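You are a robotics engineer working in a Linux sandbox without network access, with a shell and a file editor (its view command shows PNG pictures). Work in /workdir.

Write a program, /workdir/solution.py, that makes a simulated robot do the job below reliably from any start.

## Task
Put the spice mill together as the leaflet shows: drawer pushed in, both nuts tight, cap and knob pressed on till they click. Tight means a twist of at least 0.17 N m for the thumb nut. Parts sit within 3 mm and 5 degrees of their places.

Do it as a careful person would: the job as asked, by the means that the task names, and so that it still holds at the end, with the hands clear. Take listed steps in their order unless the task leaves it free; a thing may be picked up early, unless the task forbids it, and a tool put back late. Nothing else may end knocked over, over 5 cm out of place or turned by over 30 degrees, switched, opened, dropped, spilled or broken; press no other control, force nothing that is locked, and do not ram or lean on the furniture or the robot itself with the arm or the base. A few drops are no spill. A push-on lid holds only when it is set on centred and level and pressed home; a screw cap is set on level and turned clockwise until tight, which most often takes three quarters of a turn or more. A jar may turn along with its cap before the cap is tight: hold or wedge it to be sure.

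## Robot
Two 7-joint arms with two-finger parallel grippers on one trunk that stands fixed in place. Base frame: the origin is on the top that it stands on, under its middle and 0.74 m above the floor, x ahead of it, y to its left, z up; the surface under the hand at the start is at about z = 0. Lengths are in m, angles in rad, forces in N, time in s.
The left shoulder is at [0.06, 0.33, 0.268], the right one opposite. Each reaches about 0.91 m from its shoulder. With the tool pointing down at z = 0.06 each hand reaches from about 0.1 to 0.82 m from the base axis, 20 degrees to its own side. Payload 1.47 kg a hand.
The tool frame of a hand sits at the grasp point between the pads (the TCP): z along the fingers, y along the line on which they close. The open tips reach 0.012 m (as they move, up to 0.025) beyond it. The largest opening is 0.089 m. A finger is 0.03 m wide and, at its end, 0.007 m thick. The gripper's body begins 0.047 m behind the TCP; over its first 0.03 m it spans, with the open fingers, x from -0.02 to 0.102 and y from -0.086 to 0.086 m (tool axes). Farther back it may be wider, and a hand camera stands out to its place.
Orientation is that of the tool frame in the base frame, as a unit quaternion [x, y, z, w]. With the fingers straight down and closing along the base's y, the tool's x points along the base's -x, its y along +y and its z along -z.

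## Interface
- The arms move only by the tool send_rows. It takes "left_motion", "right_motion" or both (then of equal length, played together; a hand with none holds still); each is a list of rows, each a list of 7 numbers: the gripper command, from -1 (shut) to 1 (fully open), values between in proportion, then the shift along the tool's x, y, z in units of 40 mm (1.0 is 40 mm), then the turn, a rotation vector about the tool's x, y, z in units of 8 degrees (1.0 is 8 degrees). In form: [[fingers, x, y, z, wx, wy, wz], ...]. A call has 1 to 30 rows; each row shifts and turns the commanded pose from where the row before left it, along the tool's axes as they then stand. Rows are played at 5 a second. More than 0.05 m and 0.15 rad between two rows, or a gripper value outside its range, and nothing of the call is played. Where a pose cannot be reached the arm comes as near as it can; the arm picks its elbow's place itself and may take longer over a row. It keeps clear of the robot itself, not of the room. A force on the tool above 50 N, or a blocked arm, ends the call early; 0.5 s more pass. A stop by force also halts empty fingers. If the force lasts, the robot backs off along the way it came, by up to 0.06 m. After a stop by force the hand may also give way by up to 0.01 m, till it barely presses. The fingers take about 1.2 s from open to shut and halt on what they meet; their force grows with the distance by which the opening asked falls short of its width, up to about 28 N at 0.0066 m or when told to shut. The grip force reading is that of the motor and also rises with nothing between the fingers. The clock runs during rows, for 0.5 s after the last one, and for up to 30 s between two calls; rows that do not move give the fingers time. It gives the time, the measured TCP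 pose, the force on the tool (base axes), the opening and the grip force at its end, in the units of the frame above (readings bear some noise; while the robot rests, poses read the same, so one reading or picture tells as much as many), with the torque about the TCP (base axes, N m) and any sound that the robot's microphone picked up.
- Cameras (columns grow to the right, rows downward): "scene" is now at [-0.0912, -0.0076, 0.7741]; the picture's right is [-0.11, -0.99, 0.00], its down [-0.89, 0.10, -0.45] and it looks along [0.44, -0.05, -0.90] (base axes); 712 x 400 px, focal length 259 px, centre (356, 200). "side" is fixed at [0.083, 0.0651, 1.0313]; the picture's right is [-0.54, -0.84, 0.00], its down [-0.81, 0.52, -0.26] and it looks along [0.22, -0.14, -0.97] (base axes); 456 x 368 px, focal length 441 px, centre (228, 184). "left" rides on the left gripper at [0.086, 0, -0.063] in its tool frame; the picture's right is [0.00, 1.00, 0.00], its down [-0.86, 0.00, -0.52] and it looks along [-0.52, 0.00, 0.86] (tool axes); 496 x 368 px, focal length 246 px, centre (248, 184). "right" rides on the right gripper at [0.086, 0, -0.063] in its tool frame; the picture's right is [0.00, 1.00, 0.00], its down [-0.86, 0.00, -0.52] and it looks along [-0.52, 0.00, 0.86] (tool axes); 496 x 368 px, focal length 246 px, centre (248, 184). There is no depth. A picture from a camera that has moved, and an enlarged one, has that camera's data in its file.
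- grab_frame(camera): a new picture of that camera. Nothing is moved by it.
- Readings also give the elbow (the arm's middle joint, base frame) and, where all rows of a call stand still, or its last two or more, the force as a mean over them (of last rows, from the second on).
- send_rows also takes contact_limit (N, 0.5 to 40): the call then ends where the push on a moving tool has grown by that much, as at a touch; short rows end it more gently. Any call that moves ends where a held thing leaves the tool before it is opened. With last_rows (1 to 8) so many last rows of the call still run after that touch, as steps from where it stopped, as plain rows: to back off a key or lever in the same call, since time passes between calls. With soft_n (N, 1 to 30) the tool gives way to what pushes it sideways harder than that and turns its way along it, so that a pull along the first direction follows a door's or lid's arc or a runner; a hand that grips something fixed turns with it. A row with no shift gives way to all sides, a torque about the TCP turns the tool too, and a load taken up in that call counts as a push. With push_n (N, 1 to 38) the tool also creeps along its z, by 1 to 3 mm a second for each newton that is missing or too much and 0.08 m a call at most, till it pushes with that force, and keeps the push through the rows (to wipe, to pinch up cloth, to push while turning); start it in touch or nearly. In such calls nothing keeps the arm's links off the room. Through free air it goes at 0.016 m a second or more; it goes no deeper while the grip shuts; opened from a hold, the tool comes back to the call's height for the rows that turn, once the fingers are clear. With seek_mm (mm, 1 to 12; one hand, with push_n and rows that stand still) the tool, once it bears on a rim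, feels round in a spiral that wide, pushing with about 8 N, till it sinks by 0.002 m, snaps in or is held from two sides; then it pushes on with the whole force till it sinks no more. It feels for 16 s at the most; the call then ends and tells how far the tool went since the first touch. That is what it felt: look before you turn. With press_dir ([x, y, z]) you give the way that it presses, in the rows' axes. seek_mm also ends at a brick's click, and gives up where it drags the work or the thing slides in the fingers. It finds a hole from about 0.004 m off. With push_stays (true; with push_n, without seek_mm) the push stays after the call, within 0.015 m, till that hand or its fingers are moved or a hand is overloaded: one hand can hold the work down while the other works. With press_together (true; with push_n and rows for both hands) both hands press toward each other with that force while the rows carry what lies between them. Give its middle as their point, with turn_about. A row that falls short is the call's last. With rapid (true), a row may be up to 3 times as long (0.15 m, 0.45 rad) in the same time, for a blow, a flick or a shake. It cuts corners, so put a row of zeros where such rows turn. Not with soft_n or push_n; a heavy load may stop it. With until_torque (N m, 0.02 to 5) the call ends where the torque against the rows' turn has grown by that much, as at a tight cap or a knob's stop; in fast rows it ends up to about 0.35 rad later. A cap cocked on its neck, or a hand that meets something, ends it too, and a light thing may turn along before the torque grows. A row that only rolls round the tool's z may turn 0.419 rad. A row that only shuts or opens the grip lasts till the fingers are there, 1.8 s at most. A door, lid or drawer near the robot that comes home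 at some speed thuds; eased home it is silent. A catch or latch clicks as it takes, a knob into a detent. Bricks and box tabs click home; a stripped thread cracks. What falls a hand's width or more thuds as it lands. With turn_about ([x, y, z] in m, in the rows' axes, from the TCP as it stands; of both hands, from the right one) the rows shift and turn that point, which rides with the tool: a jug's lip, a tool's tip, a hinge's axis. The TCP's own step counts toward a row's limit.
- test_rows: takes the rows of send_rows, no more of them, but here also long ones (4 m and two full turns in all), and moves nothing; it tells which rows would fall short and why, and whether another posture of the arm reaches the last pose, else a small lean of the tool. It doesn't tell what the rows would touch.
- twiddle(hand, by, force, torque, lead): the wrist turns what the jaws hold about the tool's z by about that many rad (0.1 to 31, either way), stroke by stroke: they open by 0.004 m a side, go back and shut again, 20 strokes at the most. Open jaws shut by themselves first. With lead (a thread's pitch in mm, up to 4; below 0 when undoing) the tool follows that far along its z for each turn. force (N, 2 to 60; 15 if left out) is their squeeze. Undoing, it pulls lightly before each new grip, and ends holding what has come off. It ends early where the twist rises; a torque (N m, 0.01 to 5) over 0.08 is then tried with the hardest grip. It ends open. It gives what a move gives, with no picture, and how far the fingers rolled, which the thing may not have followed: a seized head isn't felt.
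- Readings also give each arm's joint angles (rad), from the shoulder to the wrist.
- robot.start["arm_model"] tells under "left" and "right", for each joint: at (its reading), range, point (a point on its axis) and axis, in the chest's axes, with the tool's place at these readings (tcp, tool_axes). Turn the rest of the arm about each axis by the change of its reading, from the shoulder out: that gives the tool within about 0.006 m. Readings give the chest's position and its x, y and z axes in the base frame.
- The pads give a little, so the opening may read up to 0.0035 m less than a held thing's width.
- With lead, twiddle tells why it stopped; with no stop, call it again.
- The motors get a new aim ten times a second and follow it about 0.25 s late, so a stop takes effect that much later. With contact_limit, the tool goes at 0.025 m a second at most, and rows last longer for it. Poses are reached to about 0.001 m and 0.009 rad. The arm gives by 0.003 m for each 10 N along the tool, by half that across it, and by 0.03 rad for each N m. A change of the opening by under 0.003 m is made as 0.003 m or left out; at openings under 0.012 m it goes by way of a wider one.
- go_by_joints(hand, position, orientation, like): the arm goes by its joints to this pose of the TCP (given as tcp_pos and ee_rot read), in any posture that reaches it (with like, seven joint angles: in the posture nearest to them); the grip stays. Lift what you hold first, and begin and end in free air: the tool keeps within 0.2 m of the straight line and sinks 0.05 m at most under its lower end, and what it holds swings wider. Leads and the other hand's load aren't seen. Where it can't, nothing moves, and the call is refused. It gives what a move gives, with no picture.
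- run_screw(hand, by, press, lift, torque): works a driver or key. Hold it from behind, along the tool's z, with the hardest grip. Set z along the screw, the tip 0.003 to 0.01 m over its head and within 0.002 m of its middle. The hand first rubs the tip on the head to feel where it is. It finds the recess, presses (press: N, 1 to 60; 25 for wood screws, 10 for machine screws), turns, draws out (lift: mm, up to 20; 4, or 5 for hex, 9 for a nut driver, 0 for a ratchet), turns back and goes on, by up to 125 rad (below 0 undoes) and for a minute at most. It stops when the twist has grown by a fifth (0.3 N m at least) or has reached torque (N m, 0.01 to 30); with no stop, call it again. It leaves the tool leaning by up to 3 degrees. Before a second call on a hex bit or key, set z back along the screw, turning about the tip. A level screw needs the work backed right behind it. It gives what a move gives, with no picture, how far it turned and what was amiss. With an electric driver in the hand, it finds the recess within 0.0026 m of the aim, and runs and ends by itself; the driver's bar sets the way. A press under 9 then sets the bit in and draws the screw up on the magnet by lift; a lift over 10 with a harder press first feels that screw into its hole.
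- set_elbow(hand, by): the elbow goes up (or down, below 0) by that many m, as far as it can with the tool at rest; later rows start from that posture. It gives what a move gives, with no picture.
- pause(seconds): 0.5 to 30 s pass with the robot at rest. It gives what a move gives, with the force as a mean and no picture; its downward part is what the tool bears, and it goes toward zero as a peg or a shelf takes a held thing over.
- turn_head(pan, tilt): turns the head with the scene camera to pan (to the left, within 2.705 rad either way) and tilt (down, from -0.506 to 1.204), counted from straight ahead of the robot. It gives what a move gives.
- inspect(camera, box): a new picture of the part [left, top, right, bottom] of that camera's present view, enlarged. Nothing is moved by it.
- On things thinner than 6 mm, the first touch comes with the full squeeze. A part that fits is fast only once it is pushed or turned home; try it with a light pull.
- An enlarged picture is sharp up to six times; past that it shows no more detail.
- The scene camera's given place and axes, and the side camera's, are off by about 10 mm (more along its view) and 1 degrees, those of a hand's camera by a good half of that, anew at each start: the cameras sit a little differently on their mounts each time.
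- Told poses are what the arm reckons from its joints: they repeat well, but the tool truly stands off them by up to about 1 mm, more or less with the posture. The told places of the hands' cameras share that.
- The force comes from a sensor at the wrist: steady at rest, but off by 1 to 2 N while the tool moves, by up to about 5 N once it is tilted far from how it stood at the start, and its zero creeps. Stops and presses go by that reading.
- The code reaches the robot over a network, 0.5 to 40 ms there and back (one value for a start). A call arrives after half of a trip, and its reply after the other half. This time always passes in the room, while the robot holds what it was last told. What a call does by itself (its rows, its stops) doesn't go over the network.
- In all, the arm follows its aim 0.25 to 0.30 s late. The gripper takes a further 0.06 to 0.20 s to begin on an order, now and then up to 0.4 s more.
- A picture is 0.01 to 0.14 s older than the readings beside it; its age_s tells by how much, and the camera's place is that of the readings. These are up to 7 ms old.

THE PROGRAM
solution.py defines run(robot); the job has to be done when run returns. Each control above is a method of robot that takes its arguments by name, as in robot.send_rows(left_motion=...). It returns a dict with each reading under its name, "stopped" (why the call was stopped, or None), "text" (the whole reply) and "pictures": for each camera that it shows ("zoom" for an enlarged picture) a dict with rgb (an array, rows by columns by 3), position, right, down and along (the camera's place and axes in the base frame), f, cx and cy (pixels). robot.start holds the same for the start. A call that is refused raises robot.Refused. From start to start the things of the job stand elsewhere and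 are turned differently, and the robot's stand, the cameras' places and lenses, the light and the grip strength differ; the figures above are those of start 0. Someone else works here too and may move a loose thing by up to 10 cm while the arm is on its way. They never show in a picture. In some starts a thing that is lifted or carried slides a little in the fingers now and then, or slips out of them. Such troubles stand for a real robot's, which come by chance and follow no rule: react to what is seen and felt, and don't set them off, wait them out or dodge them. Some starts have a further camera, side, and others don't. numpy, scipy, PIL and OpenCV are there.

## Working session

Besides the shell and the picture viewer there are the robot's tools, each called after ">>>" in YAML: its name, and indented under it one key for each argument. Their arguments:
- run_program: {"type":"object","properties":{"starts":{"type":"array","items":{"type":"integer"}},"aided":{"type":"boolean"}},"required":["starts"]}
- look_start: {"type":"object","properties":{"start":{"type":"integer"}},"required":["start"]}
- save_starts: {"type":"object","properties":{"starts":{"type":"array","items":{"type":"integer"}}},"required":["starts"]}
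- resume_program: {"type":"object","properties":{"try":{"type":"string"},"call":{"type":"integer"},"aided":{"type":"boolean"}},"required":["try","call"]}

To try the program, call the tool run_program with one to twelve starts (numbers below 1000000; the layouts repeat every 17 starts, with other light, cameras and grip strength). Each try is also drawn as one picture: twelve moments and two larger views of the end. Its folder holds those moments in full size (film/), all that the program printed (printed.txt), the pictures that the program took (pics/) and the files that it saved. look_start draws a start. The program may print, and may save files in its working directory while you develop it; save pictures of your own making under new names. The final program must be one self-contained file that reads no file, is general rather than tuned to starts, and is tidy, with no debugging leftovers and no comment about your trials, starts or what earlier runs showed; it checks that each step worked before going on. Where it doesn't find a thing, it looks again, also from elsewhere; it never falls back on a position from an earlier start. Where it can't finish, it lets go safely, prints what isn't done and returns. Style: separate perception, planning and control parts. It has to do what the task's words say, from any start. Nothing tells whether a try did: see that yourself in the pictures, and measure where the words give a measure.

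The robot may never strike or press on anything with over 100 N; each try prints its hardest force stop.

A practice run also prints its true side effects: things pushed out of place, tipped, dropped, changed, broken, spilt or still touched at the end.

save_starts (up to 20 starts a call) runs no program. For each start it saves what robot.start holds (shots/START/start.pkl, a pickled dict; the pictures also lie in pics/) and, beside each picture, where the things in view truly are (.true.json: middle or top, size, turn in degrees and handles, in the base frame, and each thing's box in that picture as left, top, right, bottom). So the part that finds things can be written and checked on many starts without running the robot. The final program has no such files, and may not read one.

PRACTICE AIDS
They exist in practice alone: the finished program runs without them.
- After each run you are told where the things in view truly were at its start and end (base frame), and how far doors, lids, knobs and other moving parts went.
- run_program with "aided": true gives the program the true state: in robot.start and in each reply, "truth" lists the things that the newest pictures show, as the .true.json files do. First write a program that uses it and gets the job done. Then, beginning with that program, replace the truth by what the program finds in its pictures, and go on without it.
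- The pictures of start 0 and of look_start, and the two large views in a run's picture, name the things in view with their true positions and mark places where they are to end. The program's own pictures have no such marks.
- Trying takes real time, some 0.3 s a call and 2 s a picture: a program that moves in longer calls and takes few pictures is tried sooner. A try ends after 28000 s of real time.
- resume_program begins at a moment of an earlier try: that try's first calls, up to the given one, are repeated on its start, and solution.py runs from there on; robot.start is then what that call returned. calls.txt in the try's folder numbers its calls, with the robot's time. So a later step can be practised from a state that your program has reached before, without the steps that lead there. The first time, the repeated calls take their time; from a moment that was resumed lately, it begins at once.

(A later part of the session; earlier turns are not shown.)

```bash
cd /workdir && cat src/b_models.py src/c_views.py
```

```text
# ======================================================================================
# Shapes of the things on the table, in mm. Each stands on z = 0 as it does in the mill.
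# ======================================================================================
GREEN, BRASS, RED, BEECH, STEEL, WALNUT, PINE, BOARD, PAPER, ROBOT, TABLE = range(11)
BOARD_TOP, CASE_TOP = 12 * MM, 78 * MM


def case_mesh():
    stud = [(0, 77.9), (2.9, 77.9), (2.9, 90.2), (2.1, 91), (0, 91)]
    return Mesh(block((-80, 80), (-50, 50), (0, 3), GREEN),
                block((-89.6, 89.6), (-59.8, 59.8), (3, 8.9), GREEN),
                block((-82.4, -41.4), (-54.8, 54.8), (10, 68.5), WALNUT),
                block((41.4, 82.4), (-54.8, 54.8), (10, 68.5), WALNUT),
                block((-41.4, 41.4), (-54.8, -46), (48.5, 68.5), WALNUT),
                block((-41.4, 41.4), (46, 54.8), (10, 68.5), WALNUT),
                block((-30, 30), (-55.3, -54.8), (53.8, 64), BRASS),
                squared(cylinder(99, 68.5, 77.9, GREEN, bore=21.35), 99, 87.9, 58.9),
                lathe([(3.9, 51), (13.45, 51), (13.45, 58.2), (4.7, 58.2), (3.9, 57.2)], BRASS),
                *(lathe(stud, STEEL, (x, 0, 0), sides=12) for x in (-74, 74)))


def drawer_mesh():
    side = [(34.8, 0), (40, 0), (40, 88), (36, 96), (34.8, 96)]
    knob = [(0, 0), (3.3, 0), (3.3, 11), (7.1, 11.5), (10.1, 14.5), (10.1, 18.7), (7.1, 22), (0, 22.7)]
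    return Mesh(block((-46.5, 46.5), (-7.6, 0), (0, 42), WALNUT),
                prism(side, 0, 33.6, PINE), prism([(-x, y) for x, y in side[::-1]], 0, 33.6, PINE),
                block((-34.8, 34.8), (90.8, 96), (0, 33.6), PINE),
                block((-34.8, 34.8), (0, 90.8), (0, 4.4), PINE),
                lathe(knob, BRASS, (0, -7.6, 21), -EY, sides=20))


def spindle_mesh():
    body = [(0, 0), (2.5, 0), (3.7, 2), (3.7, 7.4), (17, 7.4), (8.9, 25), (5, 25), (5, 87), (0, 87)]
    return Mesh(lathe(body, STEEL, sides=24), block((-3.5, 3.5), (-3.5, 3.5), (87, 99), STEEL),
                lathe([(0, 99), (3, 99), (3, 108), (2.2, 109), (0, 109)], STEEL, sides=12))


def ring_mesh():
    return Mesh(lathe([(17.5, 0), (20.35, 0), (20.35, 15.8), (27.5, 15.8), (27.5, 24.8), (14.6, 24.8),
                       (12.7, 17)], STEEL))


def hopper_mesh():
    halves = [solid for s in (-1, 1) for solid in (
        block((s * 31, s * 68), (-10.9, 10.9), (0, 5.25), GREEN),
        cylinder(12.6, 0, 5.3, GREEN, (s * 74, 0, 0), bore=3.4, sides=20),
        block((-4.2, 4.2), (s * 10, s * 33), (34, 38.5), GREEN))]
    foot = [(29, 0), (33.8, 0), (33.8, 15.4), (23, 17), (15.9, 17), (15.9, 11), (29, 11)]
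    return Mesh(lathe(foot, GREEN), lathe([(15.9, 17), (21, 17), (38.2, 39.8), (34.7, 39.8)], BRASS),
                cylinder(11.3, 34, 51.5, GREEN, bore=5.3, sides=24), *halves)


def nut_mesh():
    return Mesh(lathe([(0, 12), (3.6, 12), (3.6, 0), (7.85, 0), (7.85, 10.2), (11.7, 10.2), (11.7, 21),
                       (10.5, 22), (0, 22)], BRASS, sides=24))


def wheel_mesh():
    return Mesh(cylinder(16.4, 0, 8, BRASS, bore=6))


def crank_mesh():
    return Mesh(squared(cylinder(11, 0, 11.8, GREEN, bore=1), 1, 3.6, 3.6),
                prism([(7, -6.8), (79, -4.9), (79, 4.9), (7, 6.8)], 0, 5.2, GREEN),
                cylinder(8.9, 0, 5.8, GREEN, (82, 0, 0), sides=24),
                lathe([(0, 5.8), (4, 5.8), (4, 24.5), (3.2, 25.5), (0, 25.5)], STEEL, (82, 0, 0), sides=16))


def cap_mesh():
    return Mesh(lathe([(0, 11), (3.3, 11), (3.6, 0), (10, 0), (10, 16), (0, 16)], RED))


def knob_mesh():
    return Mesh(lathe([(0, 18), (4.2, 18), (4.2, 0), (9.9, 0), (9.9, 19.8), (14.85, 25.2), (14.85, 34.3),
                       (13.3, 37.9), (7, 40), (0, 40)], BEECH))


def board_mesh():
    return Mesh(prism(rounded((-329.3, 329.3), (-139.6, 139.6), 11.5), 1.8, 11.9, BOARD))


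def rest_mesh():
    """The wooden rest that is fixed to the board."""
    return Mesh(cylinder(20, 0, 9.7, BEECH, bore=4.4))


def leaflet_mesh():
    """The sheet on its stand, from the middle of its lower edge."""
    points, faces, materials = prism([(0, 0), (193, 0), (193, 265)], -210, 210, PAPER)
    return Mesh((points[:, [2, 0, 1]], faces, materials))


# The robot's own parts.
WIDEST = 0.0887


def tip_reach(opening):
    """How far the finger tips stand beyond the TCP: they swing on links."""
    link, pivot = 55 * MM, 9 * MM
    return np.sqrt(link ** 2 - (opening / 2 - pivot) ** 2) - 30 * MM


def finger_boxes(opening):
    """Pads, plates and backs of the fingers in the tool's frame, as ranges of x, y and z."""
    y, tip = opening / 2 / MM, tip_reach(opening) / MM
    return [box for s in (-1, 1) for box in (
        ((-14.7, 14.7), (s * y, s * (y + 2)), (tip - 38.4, tip - 1.2)),
        ((-15.6, 15.6), (s * (y + 2), s * (y + 7)), (tip - 40.4, tip - 0.1)),
        ((-7.5, 7.5), (s * (y + 7), s * (y + 13.9)), (tip - 40.4, tip - 10)))]


def finger_mesh(opening):
    plates = [prism(rounded(xs, zs, 2.9), -max(ys), -min(ys), ROBOT) for xs, ys, zs in finger_boxes(opening)]
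    mesh = Mesh(*((points @ turn(np.pi / 2 * EX).T, *rest) for points, *rest in plates))
    mesh.creases[:] = False
    return mesh


def mast_mesh():
    return Mesh(cylinder(49, 0, 46, ROBOT, sides=12), block((-90, 58), (-32, 32), (46, 108), ROBOT),
                cylinder(19, 0, 420, ROBOT, (-3, 0, 105), axis=(-0.16, 0, 1), sides=8))


def pedestal_mesh():
    return Mesh(cylinder(64, 0, 10, ROBOT, sides=16), cylinder(47, 10, 200, ROBOT, sides=12))


class Kind:
    """A kind of thing. Its lump is the ball (middle and radius in mm) that shows best from afar.

    A kind with a floor stands level at that height; the others may lie in any way.
    """

    def __init__(self, name, mesh, lump, radius, is_round=False, floor=None):
        self.name, self.mesh, self.is_round, self.floor, self.tips = name, mesh, is_round, floor, floor is None
        self.lump, self.radius = np.array(lump) * MM, radius * MM


CUTTING_BOARD = Kind("board", board_mesh(), (0, 0, 12), 140, floor=0)
REST = Kind("rest", rest_mesh(), (0, 0, 8), 20, is_round=True, floor=BOARD_TOP)
LEAFLET = Kind("leaflet", leaflet_mesh(), (0, 96, 132), 140, floor=0)
CASE = Kind("case", case_mesh(), (0, 0, 70), 60, floor=BOARD_TOP)
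DRAWER = Kind("drawer", drawer_mesh(), (0, 44, 20), 42)
SPINDLE = Kind("spindle", spindle_mesh(), (0, 0, 15), 14, is_round=True)
RING = Kind("burr ring", ring_mesh(), (0, 0, 16), 24, is_round=True)
HOPPER = Kind("hopper", hopper_mesh(), (0, 0, 28), 34)
NUT = Kind("thumb nut", nut_mesh(), (0, 0, 14), 11, is_round=True)
WHEEL = Kind("setting wheel", wheel_mesh(), (0, 0, 4), 15, is_round=True)
CRANK = Kind("crank", crank_mesh(), (0, 0, 6), 11)
CAP = Kind("cap", cap_mesh(), (0, 0, 8), 10, is_round=True)
KNOB = Kind("knob", knob_mesh(), (0, 0, 28), 14, is_round=True)


class Thing:
    """A mesh at a pose."""

    def __init__(self, mesh, pose, kind=None):
        self.mesh, self.pose, self.kind = mesh, pose, kind

    @classmethod
    def of(cls, kind, pose):
        return cls(kind.mesh, pose, kind)

    @property
    def middle(self):
        return self.pose(self.mesh.middle)

    @property
    def corners(self):
        return self.pose(self.mesh.corners)

    @property
    def cloud(self):
        return self.pose(self.mesh.cloud)


def met_behind(eye, points, things):
    """For the rays from the eye to the points: how far behind them a thing is met, and its material."""
    rays = units(points - eye)
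    lengths, materials = np.full(len(rays), np.inf), np.full(len(rays), -1)
    for thing in things:
        met, material = thing.mesh.cast(thing.pose.local(eye), rays @ thing.pose.R)
        materials[met < lengths] = material[met < lengths]
        lengths = np.minimum(lengths, met)
    return lengths - np.linalg.norm(points - eye, axis=1), materials


def ground(points, things):
    """The height of what bears loose things under each point."""
    height = np.zeros(np.shape(points)[:-1])
    for thing in things:
        if thing.kind in (CUTTING_BOARD, REST, CASE):
            x, y = np.moveaxis((points[..., :2] - thing.pose.p[:2]) @ thing.pose.R[:2, :2], -1, 0)
            half_x, half_y, top = thing.mesh.corners.max(0)
            over = np.hypot(x, y) < half_x if thing.kind.is_round else (abs(x) < half_x) & (abs(y) < half_y)
            height = np.maximum(height, over * (thing.kind.floor + min(top, CASE_TOP)))
    return height


class Seat:
    """The place of a part in the case's frame, and the way by which it comes in from free air; in mm.

    A part that has to be pushed, turned or pressed home is first set on short of its place.
    """

    def __init__(self, kind, place, way, short=(0, 0, 0), yaws=(0.0,)):
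        self.kind, self.place, self.way, self.short = kind, *(np.array(v) * MM for v in (place, way, short))
        self.yaws = np.arange(24) * 15 * DEG if kind.is_round else yaws


# In the leaflet's order.
SEATS = [Seat(DRAWER, (0, -54.7, 9.5), (0, -108, 1.5), (0, -45, 1.5)),
         Seat(SPINDLE, (0, 0, 51), (0, 0, 35)),
         Seat(RING, (0, 0, 62), (0, 0, 106)),
         Seat(HOPPER, (0, 0, 78), (0, 0, 90), yaws=(0.0, np.pi)),
         Seat(NUT, (-74, 0, 83.7), (0, 0, 16), (0, 0, 6.6)),
         Seat(NUT, (74, 0, 83.7), (0, 0, 16), (0, 0, 6.6)),
         Seat(WHEEL, (0, 0, 129.5), (0, 0, 38)),
         Seat(CRANK, (0, 0, 137.5), (0, 0, 30)),
         Seat(CAP, (0, 0, 149.5), (0, 0, 18), (0, 0, 2.3)),
         Seat(KNOB, (82, 0, 143.3), (0, 0, 28), (0, 0, 3.5))]
CRANK_PIN, SPINDLE_SQUARE = np.array([82, 0, 5.8]) * MM, np.array([0, 0, 93]) * MM
DRAWER_KNOB, DRAWER_KNOB_WIDTH, SILL = np.array([0, -24.3, 21]) * MM, 20 * MM, np.array([0, -59.8, 9]) * MM


class Scene:
    """Where everything is believed to be."""

    def __init__(self):
        self.fixed = [Thing(mast_mesh(), Pose())] + [Thing(pedestal_mesh(), Pose((0.06, y, 0))) for y in (0.33, -0.33)]
        self.mill, self.loose = [], []

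    @property
    def case(self):
        return self.mill[0]

    @property
    def things(self):
        return self.fixed + self.mill + self.loose

    def without(self, *things):
        return [thing for thing in self.things if thing not in things]

    def first(self, kind):
        return next(thing for thing in self.things if thing.kind is kind)

    def on_spindle(self, pose):
        """The pose, shifted sideways to the head of the spindle."""
        return pose.shifted((self.first(SPINDLE).pose(SPINDLE_SQUARE) - pose.p) * [1, 1, 0])

    def place_of(self, seat):
        """Where a part belongs, as the part that takes it stands now."""
        if seat.kind is KNOB:
            return self.first(CRANK).pose * Pose(CRANK_PIN)
        pose = self.case.pose * Pose(seat.place)
        return self.on_spindle(pose) if seat.kind in (WHEEL, CRANK, CAP) else pose

    def whole_mill(self, but=None):
        """The case with the parts on it, as one thing."""
        solids = [(self.case.pose.local(t.pose(t.mesh.points)), t.mesh.faces, t.mesh.materials)
                  for t in self.mill if t is not but or t is self.case]
        kind = Kind("mill", Mesh(*solids), CASE.lump / MM, CASE.radius / MM, floor=CASE.floor)
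        kind.mesh.samples = 300 + sum(thing.mesh.samples for thing in self.mill[:5])
        return Thing.of(kind, self.case.pose)

    def move_mill(self, pose):
        motion = level(pose.p, pose.yaw) * level(self.case.pose.p, self.case.pose.yaw).inverse()
        for thing in self.mill:
            thing.pose = motion * thing.pose
# ======================================================================================
# Perception: pictures, and fitting shapes to their edges
# ======================================================================================
class Camera:
    """What is known of one camera: how it sits off its told place, and its colour cast."""

    def __init__(self, shift, lean):
        self.doubt = np.repeat([shift, lean], 3)
        self.correction, self.expected, self.covariance = np.zeros(6), np.zeros(6), np.diag(self.doubt ** 2)
        self.cast = np.ones(3, np.float32)


class View:
    """A picture with its camera, and the parts of the robot that may stand in it."""

    def __init__(self, camera, told, focal, centre, rgb, body):
        self.camera, self.told, self.focal, self.centre = camera, told, focal, centre
        self.rgb, self.body = rgb, body

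    @classmethod
    def of(cls, camera, tiles, body):
        """One view from rows of enlarged pictures that adjoin."""
        rgb, first = np.vstack([np.hstack([tile["rgb"] for tile in row]) for row in tiles]), tiles[0][0]
        told = Pose(first["position"], orthonormal(np.array([first[k] for k in ("right", "down", "along")]).T))
        return cls(camera, told, float(first["f"]), np.array([first["cx"], first["cy"]]) - 0.5, rgb, body)

    @property
    def pose(self):
        return self.told * Pose().stepped(self.camera.correction)

    def project(self, points):
        seen = self.pose.local(points)
        return seen[..., :2] / np.maximum(seen[..., 2:], 1e-3) * self.focal + self.centre

    def contains(self, pixels, border=0):
        size = np.array(self.rgb.shape[1::-1])
        return ((pixels >= border) & (pixels <= size - 1 - border)).all(-1)

    def pixel_at(self, point):
        return max(self.pose.local(point)[2], 0.02) / self.focal

    def around(self, points, margin, pixel):
        """The part of this view that shows the points, with pixels no finer than asked; or None."""
        corners = self.project((np.reshape(points, (-1, 1, 3)) + CUBE * margin * 0.7).reshape(-1, 3))
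        size = np.array(self.rgb.shape[1::-1])
        low, high = (np.clip(c, 0, size).astype(int) for c in (corners.min(0), corners.max(0)))
        scale = min(1.0, self.pixel_at(np.reshape(points, (-1, 3)).mean(0)) / pixel)
        if (high - low).min() * scale < 12:
            return None
        rgb = self.rgb[low[1]:high[1], low[0]:high[0]].astype(np.float32)
        rgb = cv2.resize(rgb, None, fx=scale, fy=scale, interpolation=cv2.INTER_AREA)
        return View(self.camera, self.told, self.focal * scale, (self.centre - low + 0.5) * scale - 0.5, rgb, self.body)

    def tones(self):
        """The picture in a scale that makes edges alike in light and shade."""
        return cv2.GaussianBlur(np.sqrt(self.rgb.astype(np.float32) / 255), (0, 0), 0.8)

    def edges(self):
        """The strength of the edge at each pixel, and the direction across it."""
        gx, gy = (cv2.Sobel(self.tones, -1, *order, scale=1 / 8) for order in ((1, 0), (0, 1)))
        xx, xy, yy = dots(gx, gx), dots(gx, gy), dots(gy, gy)
        return np.clip((np.sqrt(xx + yy) - 0.006) / 0.02, 0, 1), np.arctan2(2 * xy, xx - yy) / 2

    def near_edge(self):
        return cv2.dilate((self.edges()[0] > 0.5).astype(np.uint8), np.ones((5, 5)))

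    def read(self, layer, points):
        """What a layer of the picture's size holds at the points, and which of them are in the picture."""
        pixels = np.rint(self.project(points)).astype(int)
        inside = self.contains(pixels)
        return layer[pixels[:, 1] * inside, pixels[:, 0] * inside].astype(np.float32), inside

    def meets(self, points, things):
        return met_behind(self.pose.p, points, [*things, *self.body])

    def shows(self, points, things):
        return self.contains(self.project(points), 3) & (self.meets(points, things)[0] > -1.5 * MM)

    def nearest_edges(self, points, tangents, reach):
        """Offsets in pixels to the edges next to the points, their strength, and pixels per metre of shift."""
        pixels, pose = self.project(points), self.pose
        along = self.project(points + 0.01 * tangents) - pixels
        along /= np.linalg.norm(along, axis=1, keepdims=True) + 1e-12
        across = along[:, ::-1] * [-1, 1]
        steps = np.arange(-reach - 2, reach + 3)
        line = pixels[:, None] + across[:, None] * steps[:, None]
        profile = sum(cv2.remap(self.tones, (line + along[:, None] * aside).astype(np.float32), None,
                                cv2.INTER_LINEAR, borderMode=cv2.BORDER_REPLICATE) for aside in (-1.5, 0, 1.5)) / 3
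        slope = np.linalg.norm(profile[:, 2:] - profile[:, :-2], axis=2) / 2
        peaks = (slope[:, 1:-1] >= slope[:, :-2]) & (slope[:, 1:-1] > slope[:, 2:])
        merit = peaks * np.minimum(slope[:, 1:-1], 0.04) * np.exp(-0.5 * (steps[2:-2] / (0.6 * reach)) ** 2)
        best, rows = merit.argmax(1), np.arange(len(points))
        a, b, c = (slope[rows, best + k] for k in range(3))
        offsets = steps[2:-2][best] + np.clip(0.5 * (a - c) / np.minimum(a - 2 * b + c, -1e-9), -0.5, 0.5)
        strength = np.clip((b - 0.005) / 0.015, 0, 1) * (merit.max(1) > 0)
        seen = pose.local(points)
        rates = np.c_[across, -dots(across, seen[:, :2]) / seen[:, 2]] * self.focal / seen[:, 2:]
        return offsets, strength, rates @ pose.R.T


def edge_evidence(view, thing, others, reach):
    """The thing's edges that a view shows: places, lengths, and what nearest_edges tells of them."""
    points, tangents, lengths = thing.mesh.outline(thing.pose.local(view.pose.p), thing.mesh.samples)
    points, tangents = thing.pose(points), tangents @ thing.pose.R.T
    shown = view.shows(points, others)
    if not shown.any():
        return None
    return points[shown], lengths[shown], *view.nearest_edges(points[shown], tangents[shown], reach)


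def edge_equations(view, thing, others, reach, shake):
    """Normal equations for the step of the thing's pose that brings its edges onto those in the view."""
    evidence = edge_evidence(view, thing, others, reach)
    if evidence is None:
        return np.zeros((6, 6)), np.zeros(6)
    points, lengths, offsets, strength, rates = evidence
    spread = max(0.35 * reach, 0.2 * MM / view.pixel_at(thing.middle))
    weights = strength * lengths / (6 * MM) / (1 + (offsets / spread) ** 2) ** 2 / spread ** 2
    jacobian = np.c_[rates, cross(points - thing.pose.p, rates)]
    H, b = jacobian.T @ (jacobian * weights[:, None]), jacobian.T @ (weights * offsets)
    softened = np.linalg.inv(np.eye(6) + H * np.repeat([shake, 2 * shake], 3) ** 2)
    return softened @ H, softened @ b


def stages(doubt):
    """Pixel sizes and reaches that close in on edges which are off by up to the doubt."""
    pixels = [p * MM for p in (4, 2, 1, 0.5) if p * MM < doubt / 2]
    return [(pixel, (5, 4, 3)) for pixel in pixels] + [(0.25 * MM, (4, 3, 3, 2))]


def adjust(sightings, others, doubt, cameras=()):
    """Move things, and the given cameras on their mounts, till the edges agree with the views.

    A sighting is a thing, its views, the doubts of its pose (six numbers or a covariance) and how far
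    the cameras may shake against it. Returns the covariance of the first thing's pose.
    """
    expected = [thing.pose for thing, *_ in sightings]
    doubts = [sighting[2] for sighting in sightings] + [camera.covariance for camera in cameras]
    prior = block_diag(*(np.linalg.inv(d if np.ndim(d) == 2 else np.diag(np.square(d))) for d in doubts))
    slots = np.eye(len(prior)).reshape(-1, 6, len(prior))
    for pixel, reaches in stages(doubt):
        crops = [[view.around(thing.corners, 10 * pixel + 2 * MM, pixel) for view in views]
                 for thing, views, *_ in sightings]
        for reach in reaches:
            moved = [pose.step_to(thing.pose) for pose, (thing, *_) in zip(expected, sightings)]
            H, b = prior.copy(), -prior @ np.concatenate(moved + [c.correction - c.expected for c in cameras])
            for k, (thing, _, _, shake) in enumerate(sightings):
                for view in filter(None, crops[k]):
                    h, g = edge_equations(view, thing, [t for t in others if t is not thing], reach, shake)
                    slot = slots[k]
                    if view.camera in cameras:
                        R, arm = view.pose.R, thing.pose.p - view.pose.p
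                        carried = np.block([[R, cross(R.T, arm).T], [np.zeros((3, 3)), R]])
                        slot = slot - carried @ slots[len(sightings) + cameras.index(view.camera)]
                    H, b = H + slot.T @ h @ slot, b + slot.T @ g
            steps = np.linalg.solve(H, b).reshape(-1, 6)
            for (thing, *_), step in zip(sightings, steps):
                thing.pose = thing.pose.stepped(step)
            for camera, step in zip(cameras, steps[len(sightings):]):
                camera.correction = camera.correction + step
    covariances = slots @ np.linalg.inv(H) @ slots.transpose(0, 2, 1)
    for camera, covariance in zip(cameras, covariances[len(sightings):]):
        camera.expected, camera.covariance = camera.correction, covariance
    return covariances[0]


def agreement(thing, views, others, pixel=0.5 * MM):
    """The share of the thing's visible edges that the views bear out, and the length of these edges."""
    found = total = 0.0
    for view in filter(None, (v.around(thing.corners, 6 * MM, pixel) for v in views)):
        evidence = edge_evidence(view, thing, [t for t in others if t is not thing], 3)
        if evidence:
            _, lengths, offsets, strength, _ = evidence
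            found += lengths @ (strength * np.exp(-0.5 * (offsets / 1.2) ** 2))
            total += lengths.sum()
    return found / max(total, 1e-9), total
```

```bash
cd /workdir && cat src/d_finding.py src/e_survey.py
```

```text
# ======================================================================================
# Perception: finding things by their colours and edges
# ======================================================================================
# Each material from shade to gleam, and how widely its red and its yellow tint spread.
PALETTE = {
    GREEN: ((0.04, 0.04), [(8, 13, 7), (33, 43, 34), (63, 78, 68), (91, 106, 95), (128, 138, 131), (165, 168, 165)]),
    BRASS: ((0.06, 0.30), [(46, 21, 0), (87, 54, 4), (141, 102, 12), (185, 145, 35), (236, 205, 75), (255, 250, 170)]),
    RED: ((0.25, 0.10), [(51, 6, 2), (95, 12, 6), (155, 45, 38), (185, 72, 64), (215, 110, 100)]),
    BEECH: ((0.05, 0.12), [(50, 19, 3), (85, 43, 12), (130, 77, 35), (162, 105, 64), (188, 130, 88), (215, 155, 115)]),
    STEEL: ((0.04, 0.05), [(26, 21, 14), (51, 44, 35), (77, 71, 63), (105, 101, 98), (140, 137, 136), (230, 230, 230)]),
    WALNUT: ((0.11, 0.14), [(4, 2, 1), (24, 9, 2), (48, 22, 7), (63, 33, 12), (82, 48, 22)]),
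    PINE: ((0.04, 0.10), [(43, 22, 3), (70, 45, 14), (94, 68, 31), (120, 90, 49), (160, 128, 85), (204, 173, 128)]),
    BOARD: ((0.02, 0.03), [(45, 35, 21), (80, 66, 47), (112, 96, 75), (145, 126, 101), (205, 181, 149)]),
    PAPER: ((0.03, 0.04), [(125, 123, 113), (190, 188, 178), (255, 255, 250)]),
    ROBOT: ((0.05, 0.06), [(12, 11, 11), (45, 42, 44), (75, 70, 74)]),
    TABLE: ((0.06, 0.08), [(25, 12, 5), (61, 35, 17), (80, 53, 32), (104, 76, 56), (126, 99, 81), (151, 127, 112)]),
}
BOARD_TINT = np.array([1.152, 1.0, 0.798])
COLOUR_LOW, COLOUR_STEP, COLOUR_BINS = np.array([-0.7, -0.5, 2.3]), np.array([0.025, 0.025, 0.14]), (100, 110, 26)
DIRECTIONS = 8
EYES = np.array([heading(2.399963 * k) * np.sqrt(1 - z * z) + z * EZ
                 for k, z in enumerate(np.linspace(-0.998, 0.998, 400))])
TABLE_X, TABLE_Y = (-0.08, 0.70), (-0.62, 0.62)


def colour_bins(rgb):
    r, g, b = np.moveaxis(np.log(np.maximum(rgb, 0) + 10), -1, 0)
    bins = np.rint((np.stack([r - g, g - b, g], -1) - COLOUR_LOW) / COLOUR_STEP).astype(int)
    return np.ravel_multi_index(np.moveaxis(bins, -1, 0), COLOUR_BINS, mode="clip")


@functools.cache
def colour_table():
    """For each colour and material a vote, from -1 (some other material) to 1 (this one)."""
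    likely = []
    for spread, shades in PALETTE.values():
        path = np.vstack([np.linspace(a, b, 20) for a, b in zip(shades, shades[1:])])
        counts = np.bincount(colour_bins(path), minlength=np.prod(COLOUR_BINS)).reshape(COLOUR_BINS) / len(path)
        blur = np.r_[spread, 0.22] / COLOUR_STEP
        likely.append((gaussian_filter(counts, blur) + 0.2 * gaussian_filter(counts, blur + [3, 4, 1])).ravel())
    likely = np.array(likely, np.float32).T
    common = likely * [1 if m in (TABLE, BOARD) else 0 if m in (PAPER, ROBOT) else 0.25 for m in PALETTE]
    rivals = np.stack([np.delete(common, m, 1).max(1) for m in PALETTE], 1)
    return np.clip(np.log((likely + 1e-6) / (rivals + 1e-6)) / 2, -1, 1).astype(np.float32)


def colour_votes(view, rgb):
    return colour_table()[colour_bins(rgb / view.camera.cast)]


def explains(behind, material):
    """Whether a known thing's material accounts for a vote for the other material."""
    return (behind == material) | (behind == PAPER) | (behind == ROBOT) & np.isin(material, (STEEL, GREEN, PAPER))


def balance_colours(views, board, others):
    """Learn each camera's colour cast from the board."""
    points = board.pose(board.mesh.patches(EZ, 600)[0])
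    for camera in {view.camera for view in views}:
        seen = np.vstack([view.read(view.rgb, points[view.shows(points, others)])[0]
                          for view in views if view.camera is camera])
        if len(seen) > 50:
            camera.cast = (np.median((seen + 1) / (seen[:, 1:2] + 1), 0) / BOARD_TINT).astype(np.float32)


class Clues:
    """A piece of a view as layers: edges by their direction, then the votes for each material."""

    def __init__(self, view, others, slack):
        self.view = view
        strength, angle = view.edges()
        edges = strength[..., None] * np.cos(angle[..., None] - np.arange(DIRECTIONS) * np.pi / DIRECTIONS) ** 6
        if slack:
            edges = cv2.GaussianBlur(cv2.dilate(edges, np.ones((2 * slack + 1,) * 2)), (0, 0), slack)
        votes = colour_votes(view, cv2.GaussianBlur(view.rgb, (0, 0), 0.6))
        height, width = angle.shape
        v, u = np.mgrid[1:height + 2:3, 1:width + 2:3].reshape(2, -1)
        ahead = np.c_[(np.c_[u, v] - view.centre) / view.focal, np.ones(len(u))]
        behind, material = view.meets(view.pose(ahead), others)
        depth = 1 + behind / np.linalg.norm(ahead, axis=1)
        cell = np.arange(height)[:, None] // 3 * len(set(u)) + np.arange(width) // 3
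        explained = explains(material[cell, None], np.arange(len(PALETTE)))
        layers = np.dstack([edges - 0.35, np.where(explained, np.minimum(votes, 0), votes)])
        self.layers = np.pad(layers.astype(np.float32), ((1, 1), (1, 1), (0, 0)))
        self.depth = np.pad(depth[cell], 1).astype(np.float32)

    def sketch(self, thing, count):
        return sketch(thing.kind, thing.pose.local(self.view.pose.p), count)[None]

    def score(self, kind, turns, lumps, rows=None):
        """How well the thing is borne out, for each turn (first index) and each place of its lump."""
        view, centre = self.view, lumps.mean(1)
        if rows is None:
            toward = np.einsum("mi,mij->mj", view.pose.p - centre, turns)
            rows = np.array([template(kind, k) for k in (toward @ EYES.T).argmax(1)])
        points = rows[..., :3] @ turns.transpose(0, 2, 1) + centre[:, None]
        pixels = view.project(points)
        along = view.project(points + rows[..., 3:6] @ turns.transpose(0, 2, 1)) - pixels
        direction = np.rint(np.arctan2(along[..., 0], -along[..., 1]) * DIRECTIONS / np.pi) % DIRECTIONS
        layer = np.where(rows[..., 6] < 0, direction, rows[..., 6] + DIRECTIONS).astype(np.int32)
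        shifts = (view.project(lumps) - view.project(centre)[:, None]).astype(np.float32)
        height, width, count = self.layers.shape
        u, v = (np.clip(((pixels[:, None, :, k] + 1.5).astype(np.float32) + shifts[:, :, None, k]).astype(np.int32),
                        0, size - 1) for k, size in enumerate((width, height)))
        cell = v * width + u
        shown = self.depth.take(cell) > (view.pose.local(points)[:, None, :, 2] - 0.3 * kind.radius).astype(np.float32)
        return (self.layers.take(cell * count + layer[:, None]) * shown @ rows[..., 7:])[..., 0]


def sketch(kind, eye, count):
    """What the eye should see of a thing, as rows of: a point from its lump, a tangent, a material, a weight.

    Edges have the material -1. Just outside the outline, the colour that lies inside it counts against the thing.
    """
    face, materials, areas = kind.mesh.patches(eye, count)
    edge, tangents, lengths = kind.mesh.outline(eye, 2 * count)
    aside = cross(tangents, edge - eye)
    sides = (edge + np.multiply.outer([1, -1], units(aside)) * 0.12 * kind.radius)[:, ::2]
    met = kind.mesh.cast(eye, units(sides - eye).reshape(-1, 3))[1].reshape(2, -1)
    rim = (met < 0).sum(0) == 1
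    found = np.vstack([np.c_[face, 0 * face, materials, areas / kind.radius],
                       np.c_[edge, 0.1 * tangents, -np.ones(len(edge)), lengths],
                       *(np.c_[side, 0 * side, met.max(0), np.where(here < 0, -0.6, 0.6) * lengths[::2]][rim]
                         for side, here in zip(sides, met))])[:4 * count]
    rows = np.zeros((4 * count, 8), np.float32)
    rows[:len(found)] = (found - np.r_[kind.lump, np.zeros(5)]) / np.r_[np.ones(7), kind.radius]
    return rows


@functools.cache
def template(kind, eye):
    """A sparse sketch of a thing as one of the EYES sees it."""
    return sketch(kind, kind.lump + EYES[eye] * (0.3 + 2 * kind.radius), 48)


@functools.cache
def turns_of(kind, widest):
    """The ways in which a thing may lie, tilted by up to the widest angle."""
    step = max(0.3 * kind.radius / np.linalg.norm(kind.mesh.points - kind.lump, axis=1).max(), 6 * DEG)
    spins = [0] if kind.is_round else np.linspace(0, 2 * np.pi, int(2 * np.pi / step), endpoint=False)
    lean = np.pi / 2 / np.ceil(np.pi / 2 / step) if kind.is_round else 18 * DEG
    return np.array([turn(tilt * heading(way)) @ turn(spin * EZ)
                     for tilt in np.arange(0, widest + 0.01, lean)
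                     for way in np.linspace(0, 2 * np.pi, int(2 * np.pi * np.sin(tilt) / lean + 1), endpoint=False)
                     for spin in spins], np.float32)


def likely_spots(kind, views, others, count, xs=TABLE_X, ys=TABLE_Y):
    """Places where the views show the colours of the thing's lump, the best first."""
    def smooth(values, width=2):
        return gaussian_filter(values.reshape(cells.shape[:2]), width, mode="constant").ravel()

    step = kind.radius / 3.5
    cells = np.stack(np.meshgrid(np.arange(*xs, step), np.arange(*ys, step), [0.0], indexing="ij"), -1)[:, :, 0]
    cells[..., 2] = (ground(cells, others) if kind.tips else kind.floor) + kind.lump[2]
    points, total = cells.reshape(-1, 3), 0
    materials = np.unique(kind.mesh.materials[np.linalg.norm(kind.mesh.points[kind.mesh.faces].mean(1) - kind.lump,
                                                             axis=1) < 2 * kind.radius])
    for view in views:
        rgb, inside = view.read(view.rgb, points)
        votes = np.maximum(colour_votes(view, rgb)[:, materials].max(1), -0.3) * inside
        lit = np.flatnonzero(votes > 0)
        behind, material = view.meets(points[lit], others)
        votes[lit[(behind < 0) | explains(material[:, None], materials).any(1)]] = 0
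        edged = view.read(view.near_edge, points)[0] if kind.tips else np.ones(len(points))
        total = total + (smooth(votes) - 0.8 * smooth(np.maximum(votes, 0), 7)) * np.minimum(smooth(edged) / 0.3, 1)
    spots = []
    while len(spots) < count and total.max() > 0:
        spots.append(points[total.argmax()])
        total[np.linalg.norm(points[:, :2] - spots[-1][:2], axis=1) < 1.1 * kind.radius] = 0
    return spots


def clues_about(points, margin, pixel, views, others, slack):
    return [Clues(piece, others, slack) for view in views if (piece := view.around(points, margin, pixel))]


def guesses_at(kind, spot, turns, views, others, count):
    """The poses about a spot that the views bear out best, each with its score; no two alike."""
    reach = np.linalg.norm(kind.mesh.points - kind.lump, axis=1).max()
    clues = clues_about(spot, 1.3 * (reach + 0.6 * kind.radius), kind.radius / 13, views, others, 1)
    shifts = np.array([(x, y, 0) for x in range(-3, 4) for y in range(-3, 4)]) * 0.2 * kind.radius
    feet = kind.mesh.cloud[np.linspace(0, len(kind.mesh.cloud) - 1, 120).astype(int)] - kind.lump
    best = []
    for some in np.array_split(turns, len(turns) // 100 + 1):
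        lumps = np.tile(spot * [1, 1, 0] + shifts, (len(some), 1, 1))
        points = lumps[:, :, None] + (feet @ some.transpose(0, 2, 1))[:, None]
        lumps[..., 2] = (ground(points, others) - points[..., 2]).max(2) if kind.tips else kind.floor + kind.lump[2]
        scores = sum((clue.score(kind, some, lumps) for clue in clues), np.zeros(lumps.shape[:2]))
        best += [(score.max(), Pose(lump[score.argmax()] - R @ kind.lump, R))
                 for score, lump, R in zip(scores, lumps, some)]
    guesses, axes = [], slice(2 if kind.is_round else 0, 3)
    for score, pose in sorted(best, key=lambda guess: -guess[0]):
        if all(dots(pose.R.T[axes], other.R.T[axes]).min() < np.cos(35 * DEG) for _, other in guesses):
            guesses.append((score, pose))
            if len(guesses) == count:
                break
    return guesses


def climb(sightings, pivot, doubt, rounds=7, tries=400):
    """The motion about the pivot, within the doubt, after which things agree best with their clues."""
    sketches = [(thing, clue, clue.sketch(thing, 80)) for thing, clues in sightings for clue in clues]
    random, middle, spread = np.random.default_rng(0), np.zeros(6), np.eye(6)
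    for _ in range(rounds):
        draws = random.multivariate_normal(middle, spread, tries)
        shifts, turns = (draws * doubt)[:, :3], Rotation.from_rotvec((draws * doubt)[:, 3:]).as_matrix()
        scores = -0.02 * dots(draws, draws)
        for thing, clue, rows in sketches:
            lumps = pivot + shifts + turns @ (thing.pose(thing.kind.lump) - pivot)
            scores += clue.score(thing.kind, turns @ thing.pose.R, lumps[:, None], rows)[:, 0]
        best = draws[np.argsort(-scores)[:tries // 16]]
        middle, spread = best.mean(0), 1.5 * np.cov(best.T)
    return Pose(pivot).stepped(middle * doubt) * Pose(-pivot)


def aim_camera(view, landmarks, others):
    """Correct a camera roughly, so that its view shows the landmarks where they are."""
    corners = np.vstack([thing.corners for thing in landmarks])
    radius = min(thing.kind.radius for thing in landmarks)
    for pixel, share in ((radius / 10, 1.0), (radius / 25, 0.5)):
        clues = clues_about(corners, 12 * pixel, pixel, [view], others, 1)
        motion = climb([(thing, clues) for thing in landmarks], view.pose.p, view.camera.doubt * share, tries=800)
        view.camera.correction = Pose().step_to(view.told.inverse() * motion.inverse() * view.pose)


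def level_doubt(shift, angle):
    """Doubts of a pose that stays level on its ground."""
    return np.array([shift, shift, 1e-5, 1e-5, 1e-5, angle])


def merit(thing, views, others):
    """The score of a fitted thing, less what it floats over or sinks into the ground."""
    kind, points = thing.kind, thing.cloud
    clues = clues_about(thing.corners, 0.3 * kind.radius, kind.radius / 30, views, others, 0)
    score = sum(clue.score(kind, thing.pose.R[None], thing.pose(kind.lump)[None, None], clue.sketch(thing, 500))[0, 0]
                for clue in clues)
    gap = abs(np.percentile(points[:, 2] - ground(points, others), 1)) if kind.tips else 0
    return score - max(gap / MM - 2, 0) * 0.3 * len(clues)


def clashes(thing, others):
    """Whether the thing's lump lies where some other thing is."""
    lump = thing.pose(thing.kind.lump)
    return any(np.linalg.norm(other.mesh.cloud - other.pose.local(lump), axis=1).min() < 0.25 * thing.kind.radius
               for other in others if other.kind and other.kind.tips)


def settle(thing, views, others):
    """Set a fitted thing exactly level on the ground where the views bear that out as well."""
    kind, up = thing.kind, np.sign(thing.pose.R[2, 2]) * EZ
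    if abs(thing.pose.R[2, 2]) > np.cos(15 * DEG):
        flat = Thing.of(kind, thing.pose.turned(turn_vector(turn_between(thing.pose.R[:, 2], up)), thing.middle))
        flat.pose = flat.pose.raised((ground(flat.cloud, others) - flat.cloud[:, 2]).max())
        adjust([(flat, views, level_doubt(2 * MM, 0.05), 0.5 * MM)], others, 2 * MM)
        is_near = np.linalg.norm(flat.corners - thing.corners, axis=1).max() < 2 * MM
        if agreement(flat, views, others)[0] > agreement(thing, views, others)[0] - (0.2 if is_near else 0.03):
            thing.pose = flat.pose
    if kind.is_round:
        thing.pose = thing.pose * level((0, 0, 0), azimuth(thing.pose.R[2]))


def find(kind, spots, turns, views, others, count=6):
    """Fitted things of a kind at the spots, with their merit, the best first."""
    guesses = [guess for spot in spots for guess in guesses_at(kind, spot, turns, views, others, 4)]
    found = []
    for _, pose in sorted(guesses, key=lambda guess: -guess[0])[:count]:
        thing = Thing.of(kind, pose)
        doubt = np.repeat([0.3 * kind.radius, 0.2], 3) if kind.tips else level_doubt(0.4 * kind.radius, 0.1)
        if not kind.tips:
            clues = clues_about(thing.corners, kind.radius, kind.radius / 20, views, others, 1)
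            thing.pose = climb([(thing, clues)], thing.middle, doubt) * pose
        adjust([(thing, views, doubt, 0.5 * MM)], others, 0.25 * kind.radius)
        if not clashes(thing, others):
            found.append((merit(thing, views, others), thing))
    return sorted(found, key=lambda entry: -entry[0])
# ======================================================================================
# Perception: the cameras' places, and the things of the job
# ======================================================================================
SEARCH_ORDER = [HOPPER, DRAWER, RING, CRANK, SPINDLE, WHEEL, NUT, CAP, KNOB]
FIXED = [1e-6] * 6
PADS = 17 * MM * EZ  # about where the pads bear, in the tool's frame


def calibrate_on_fingers(camera, sightings):
    """Correct a hand's camera by pairs of its fingers and a view of them. Returns how well they then agree."""
    before, tries = dict(vars(camera)), []
    for fingers, view in [*sightings, (None, None)]:
        vars(camera).update(before)
        if fingers:
            aim_camera(view, [fingers], [])
        adjust([(f, [v], FIXED, 0.05 * MM) for f, v in sightings], [], 2 * MM if fingers else 6 * MM, [camera])
        tries.append((np.mean([agreement(f, [v], [], 0.25 * MM)[0] for f, v in sightings]), dict(vars(camera))))
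        if tries[-1][0] > 0.8:
            break
    share, state = max(tries, key=lambda entry: entry[0])
    vars(camera).update(state)
    return share


def find_level(kind, views, others, spots=None, turns=None):
    """The best fit of a thing that stands level, or None."""
    spots = likely_spots(kind, views, others, 3) if spots is None else spots
    found = find(kind, spots, turns_of(kind, 0) if turns is None else turns, views, others, 4)
    return found[0][1] if found and agreement(found[0][1], views, others, kind.radius / 40)[0] > 0.3 else None


def find_surroundings(board, views, others):
    """The rest on the board, and the leaflet, which faces the robot from behind the board."""
    rest = find_level(REST, views, others, board.pose(np.array([(-160, 60, 20), (160, -60, 20)]) * MM))
    spots = likely_spots(LEAFLET, views, others, 2, (board.pose.p[0], 0.8), (-0.35, 0.35))
    facing = np.array([turn(yaw * DEG * EZ) for yaw in range(-120, -59, 10)])
    return rest, find_level(LEAFLET, views, others, spots, facing)


def face_case(case, views, others):
    """Turn the fitted case round if its front is on the other side."""
    case.pose = max((case.pose.turned(angle * EZ) for angle in (0, np.pi)),
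                    key=lambda pose: merit(Thing.of(case.kind, pose), views, others))


def part_turns(kind, thorough):
    return turns_of(kind, np.pi / 2 if kind is WHEEL else np.pi if kind.is_round or thorough else 0.4)


def find_part(kind, views, others, thorough=False, barred=()):
    """The best fit of a loose part anywhere on the table, or None."""
    spots = [spot for spot in likely_spots(kind, views, others, 12 if thorough else 5)
             if all(norm((spot - other)[:2]) > kind.radius for other in barred)]
    found = find(kind, spots, part_turns(kind, thorough), views, others, 12 if thorough else 6)
    if not found:
        return None
    settle(found[0][1], views, others)
    return found[0][1]


def unevenness(view, face):
    """How much the middle of a flat round face, which lies in the xy plane of a pose, stands out from its rim."""
    ring = np.array([heading(angle) for angle in np.arange(16) * np.pi / 8])
    middle, rim = (view.read(view.tones, face(np.vstack([ring * radius * MM for radius in radii])))[0].sum(1)
                   for radii in ((1, 2, 3), (5.5, 6.5)))
    return float(np.sqrt(np.mean((middle / np.median(rim) - 1) ** 2)))


def face_cap(cap, views, others):
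    """Turn the fitted cap end for end if its hole is at the other end."""
    vote = 0.0
    for view, (height, sense) in itertools.product(views, ((0, -1), (16 * MM, 1))):
        face = cap.pose * Pose(height * EZ)
        frontal = sense * unit(view.pose.p - face.p) @ face.R[:, 2]
        if frontal > 0.15 and view.shows(face.p[None], others)[0]:
            vote += sense * frontal * np.clip(np.log(unevenness(view, face) / 0.07 + 1e-3), -1, 1)
    if vote > 0:
        cap.pose = cap.pose.turned(np.pi * cap.pose.R[:, 0], cap.middle)


def refit_part(thing, views, others):
    """Fit a loose part anew to close views of its spot, also as it would lie otherwise. Returns the agreement."""
    kind = thing.kind
    adjust([(thing, views, np.repeat([4 * MM, 0.2], 3), 0.5 * MM)], others, 4 * MM)
    share = agreement(thing, views, others)[0]
    is_perched = share > 0.5 and thing.middle[2] > BOARD_TOP + CASE_TOP
    if not is_perched:
        if kind.is_round or share < 0.6:
            rivals = find(kind, [thing.pose(kind.lump)], part_turns(kind, share < 0.35), views, others, 4)
            thing.pose = max([(merit(thing, views, others), thing), *rivals], key=lambda entry: entry[0])[1].pose
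        settle(thing, views, others)
        thing.pose = thing.pose.raised(max(0, np.percentile(ground(thing.cloud, others) - thing.cloud[:, 2], 99)))
    if kind is CAP:
        face_cap(thing, views, others)
    return agreement(thing, views, others)[0]


def doubt_about(thing, point, shifts, angles):
    """The covariance of a pose that is in doubt by shifts, and by turns about a point."""
    lever = np.eye(6)
    lever[:3, 3:] = cross(np.eye(3), thing.pose.p - point).T
    return lever @ np.diag(np.square(np.r_[shifts, angles])) @ lever.T


def slid_poses(thing, tool, view, others, count):
    """Poses to which a held part may have slid and swung between the pads, those that a view bears out best."""
    clues = clues_about(thing.corners, 20 * MM, 0.5 * MM, [view], others, 1)
    slides = np.arange(-12, 13, 1.5) * MM
    steps = np.array(list(itertools.product(slides, slides, np.arange(-6, 7) * 0.05)))
    turns = Rotation.from_rotvec(steps[:, 2:] * tool.R[:, 1]).as_matrix()
    pads = tool(PADS) + steps[:, :2] @ tool.R.T[::2]
    lumps = pads + turns @ (thing.pose(thing.kind.lump) - tool(PADS))
    scores = sum((clue.score(thing.kind, turns @ thing.pose.R, lumps[:, None], clue.sketch(thing, 120))[:, 0]
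                  for clue in clues), np.zeros(len(steps)))
    for _ in range(count):
        best = scores.argmax()
        scores[(abs(steps - steps[best]) < [2 * MM, 2 * MM, 0.07]).all(1)] = -np.inf
        yield Pose(pads[best], turns[best]) * Pose(-tool(PADS)) * thing.pose


def refit_load(thing, tool, view, others):
    """Fit a held part: as it was gripped, or as it has slid between the pads. Returns the agreement."""
    def fitted(pose, shift, angle, handicap):
        trial, axes = Thing.of(thing.kind, pose), block_diag(tool.R, tool.R)
        doubt = doubt_about(Thing(thing.mesh, tool.inverse() * pose), PADS, [shift, 0.3 * shift, shift], [angle] * 3)
        adjust([(trial, [view], axes @ doubt @ axes.T, 0.05 * MM)], others, 2 * shift)
        slid = norm(trial.middle - thing.middle)
        return agreement(trial, [view], others, 0.3 * MM)[0] - handicap - 5 * slid, trial.pose

    tries = [fitted(thing.pose, 0.6 * MM, 0.015, 0)]
    if tries[0][0] < 0.75:
        guesses = [thing.pose, *slid_poses(thing, tool, view, others, 8)]
        tries += [fitted(pose, 1.5 * MM, 0.05, 0.05) for pose in guesses]
    share, thing.pose = max(tries, key=lambda entry: entry[0])
    return share


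def refit_drawer(drawer, case, views, others):
    """Fit the drawer as it may lie in the case: at any depth, and level or with its front sunk over the sill."""
    guesses = [Thing.of(DRAWER, case.pose * Pose(SEATS[0].place - out * MM * EY).turned(sunk * DEG * EX, SILL))
               for out in range(0, 60, 3) for sunk in (0, 5, 10) if sunk < out / 3 + 1]
    guesses = sorted(guesses, key=lambda guess: -agreement(guess, views, others, 2 * MM)[0])[:6]
    for guess in guesses:
        adjust([(guess, views, doubt_about(guess, case.pose(SILL), [2 * MM] * 3, [0.04] * 3), 0.15 * MM)], others, 5 * MM)
    drawer.pose = max(guesses, key=lambda guess: agreement(guess, views, others)[0]).pose


def refit_mill(mill, views, others):
    """Fit the whole mill: as it stood, or as it has been shoved. Returns the agreement."""
    tries = []
    for shift, angle in ((0.8 * MM, 0.004), (4 * MM, 0.04)):
        trial = Thing.of(mill.kind, mill.pose)
        adjust([(trial, views, level_doubt(shift, angle), 0.3 * MM)], others, 2.5 * shift)
        tries.append((agreement(trial, views, others)[0] - 0.04 * len(tries), trial.pose))
    share, mill.pose = max(tries, key=lambda entry: entry[0])
    return share


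def steady(view, landmark, others):
    """Take out of one view what its camera is off by just there, so that it shows a landmark where that is."""
    view.told, view.camera = view.pose, Camera(0.7 * MM, 0.002)
    adjust([(landmark, [view], FIXED, 0.05 * MM)], others, 2 * MM, [view.camera])
```

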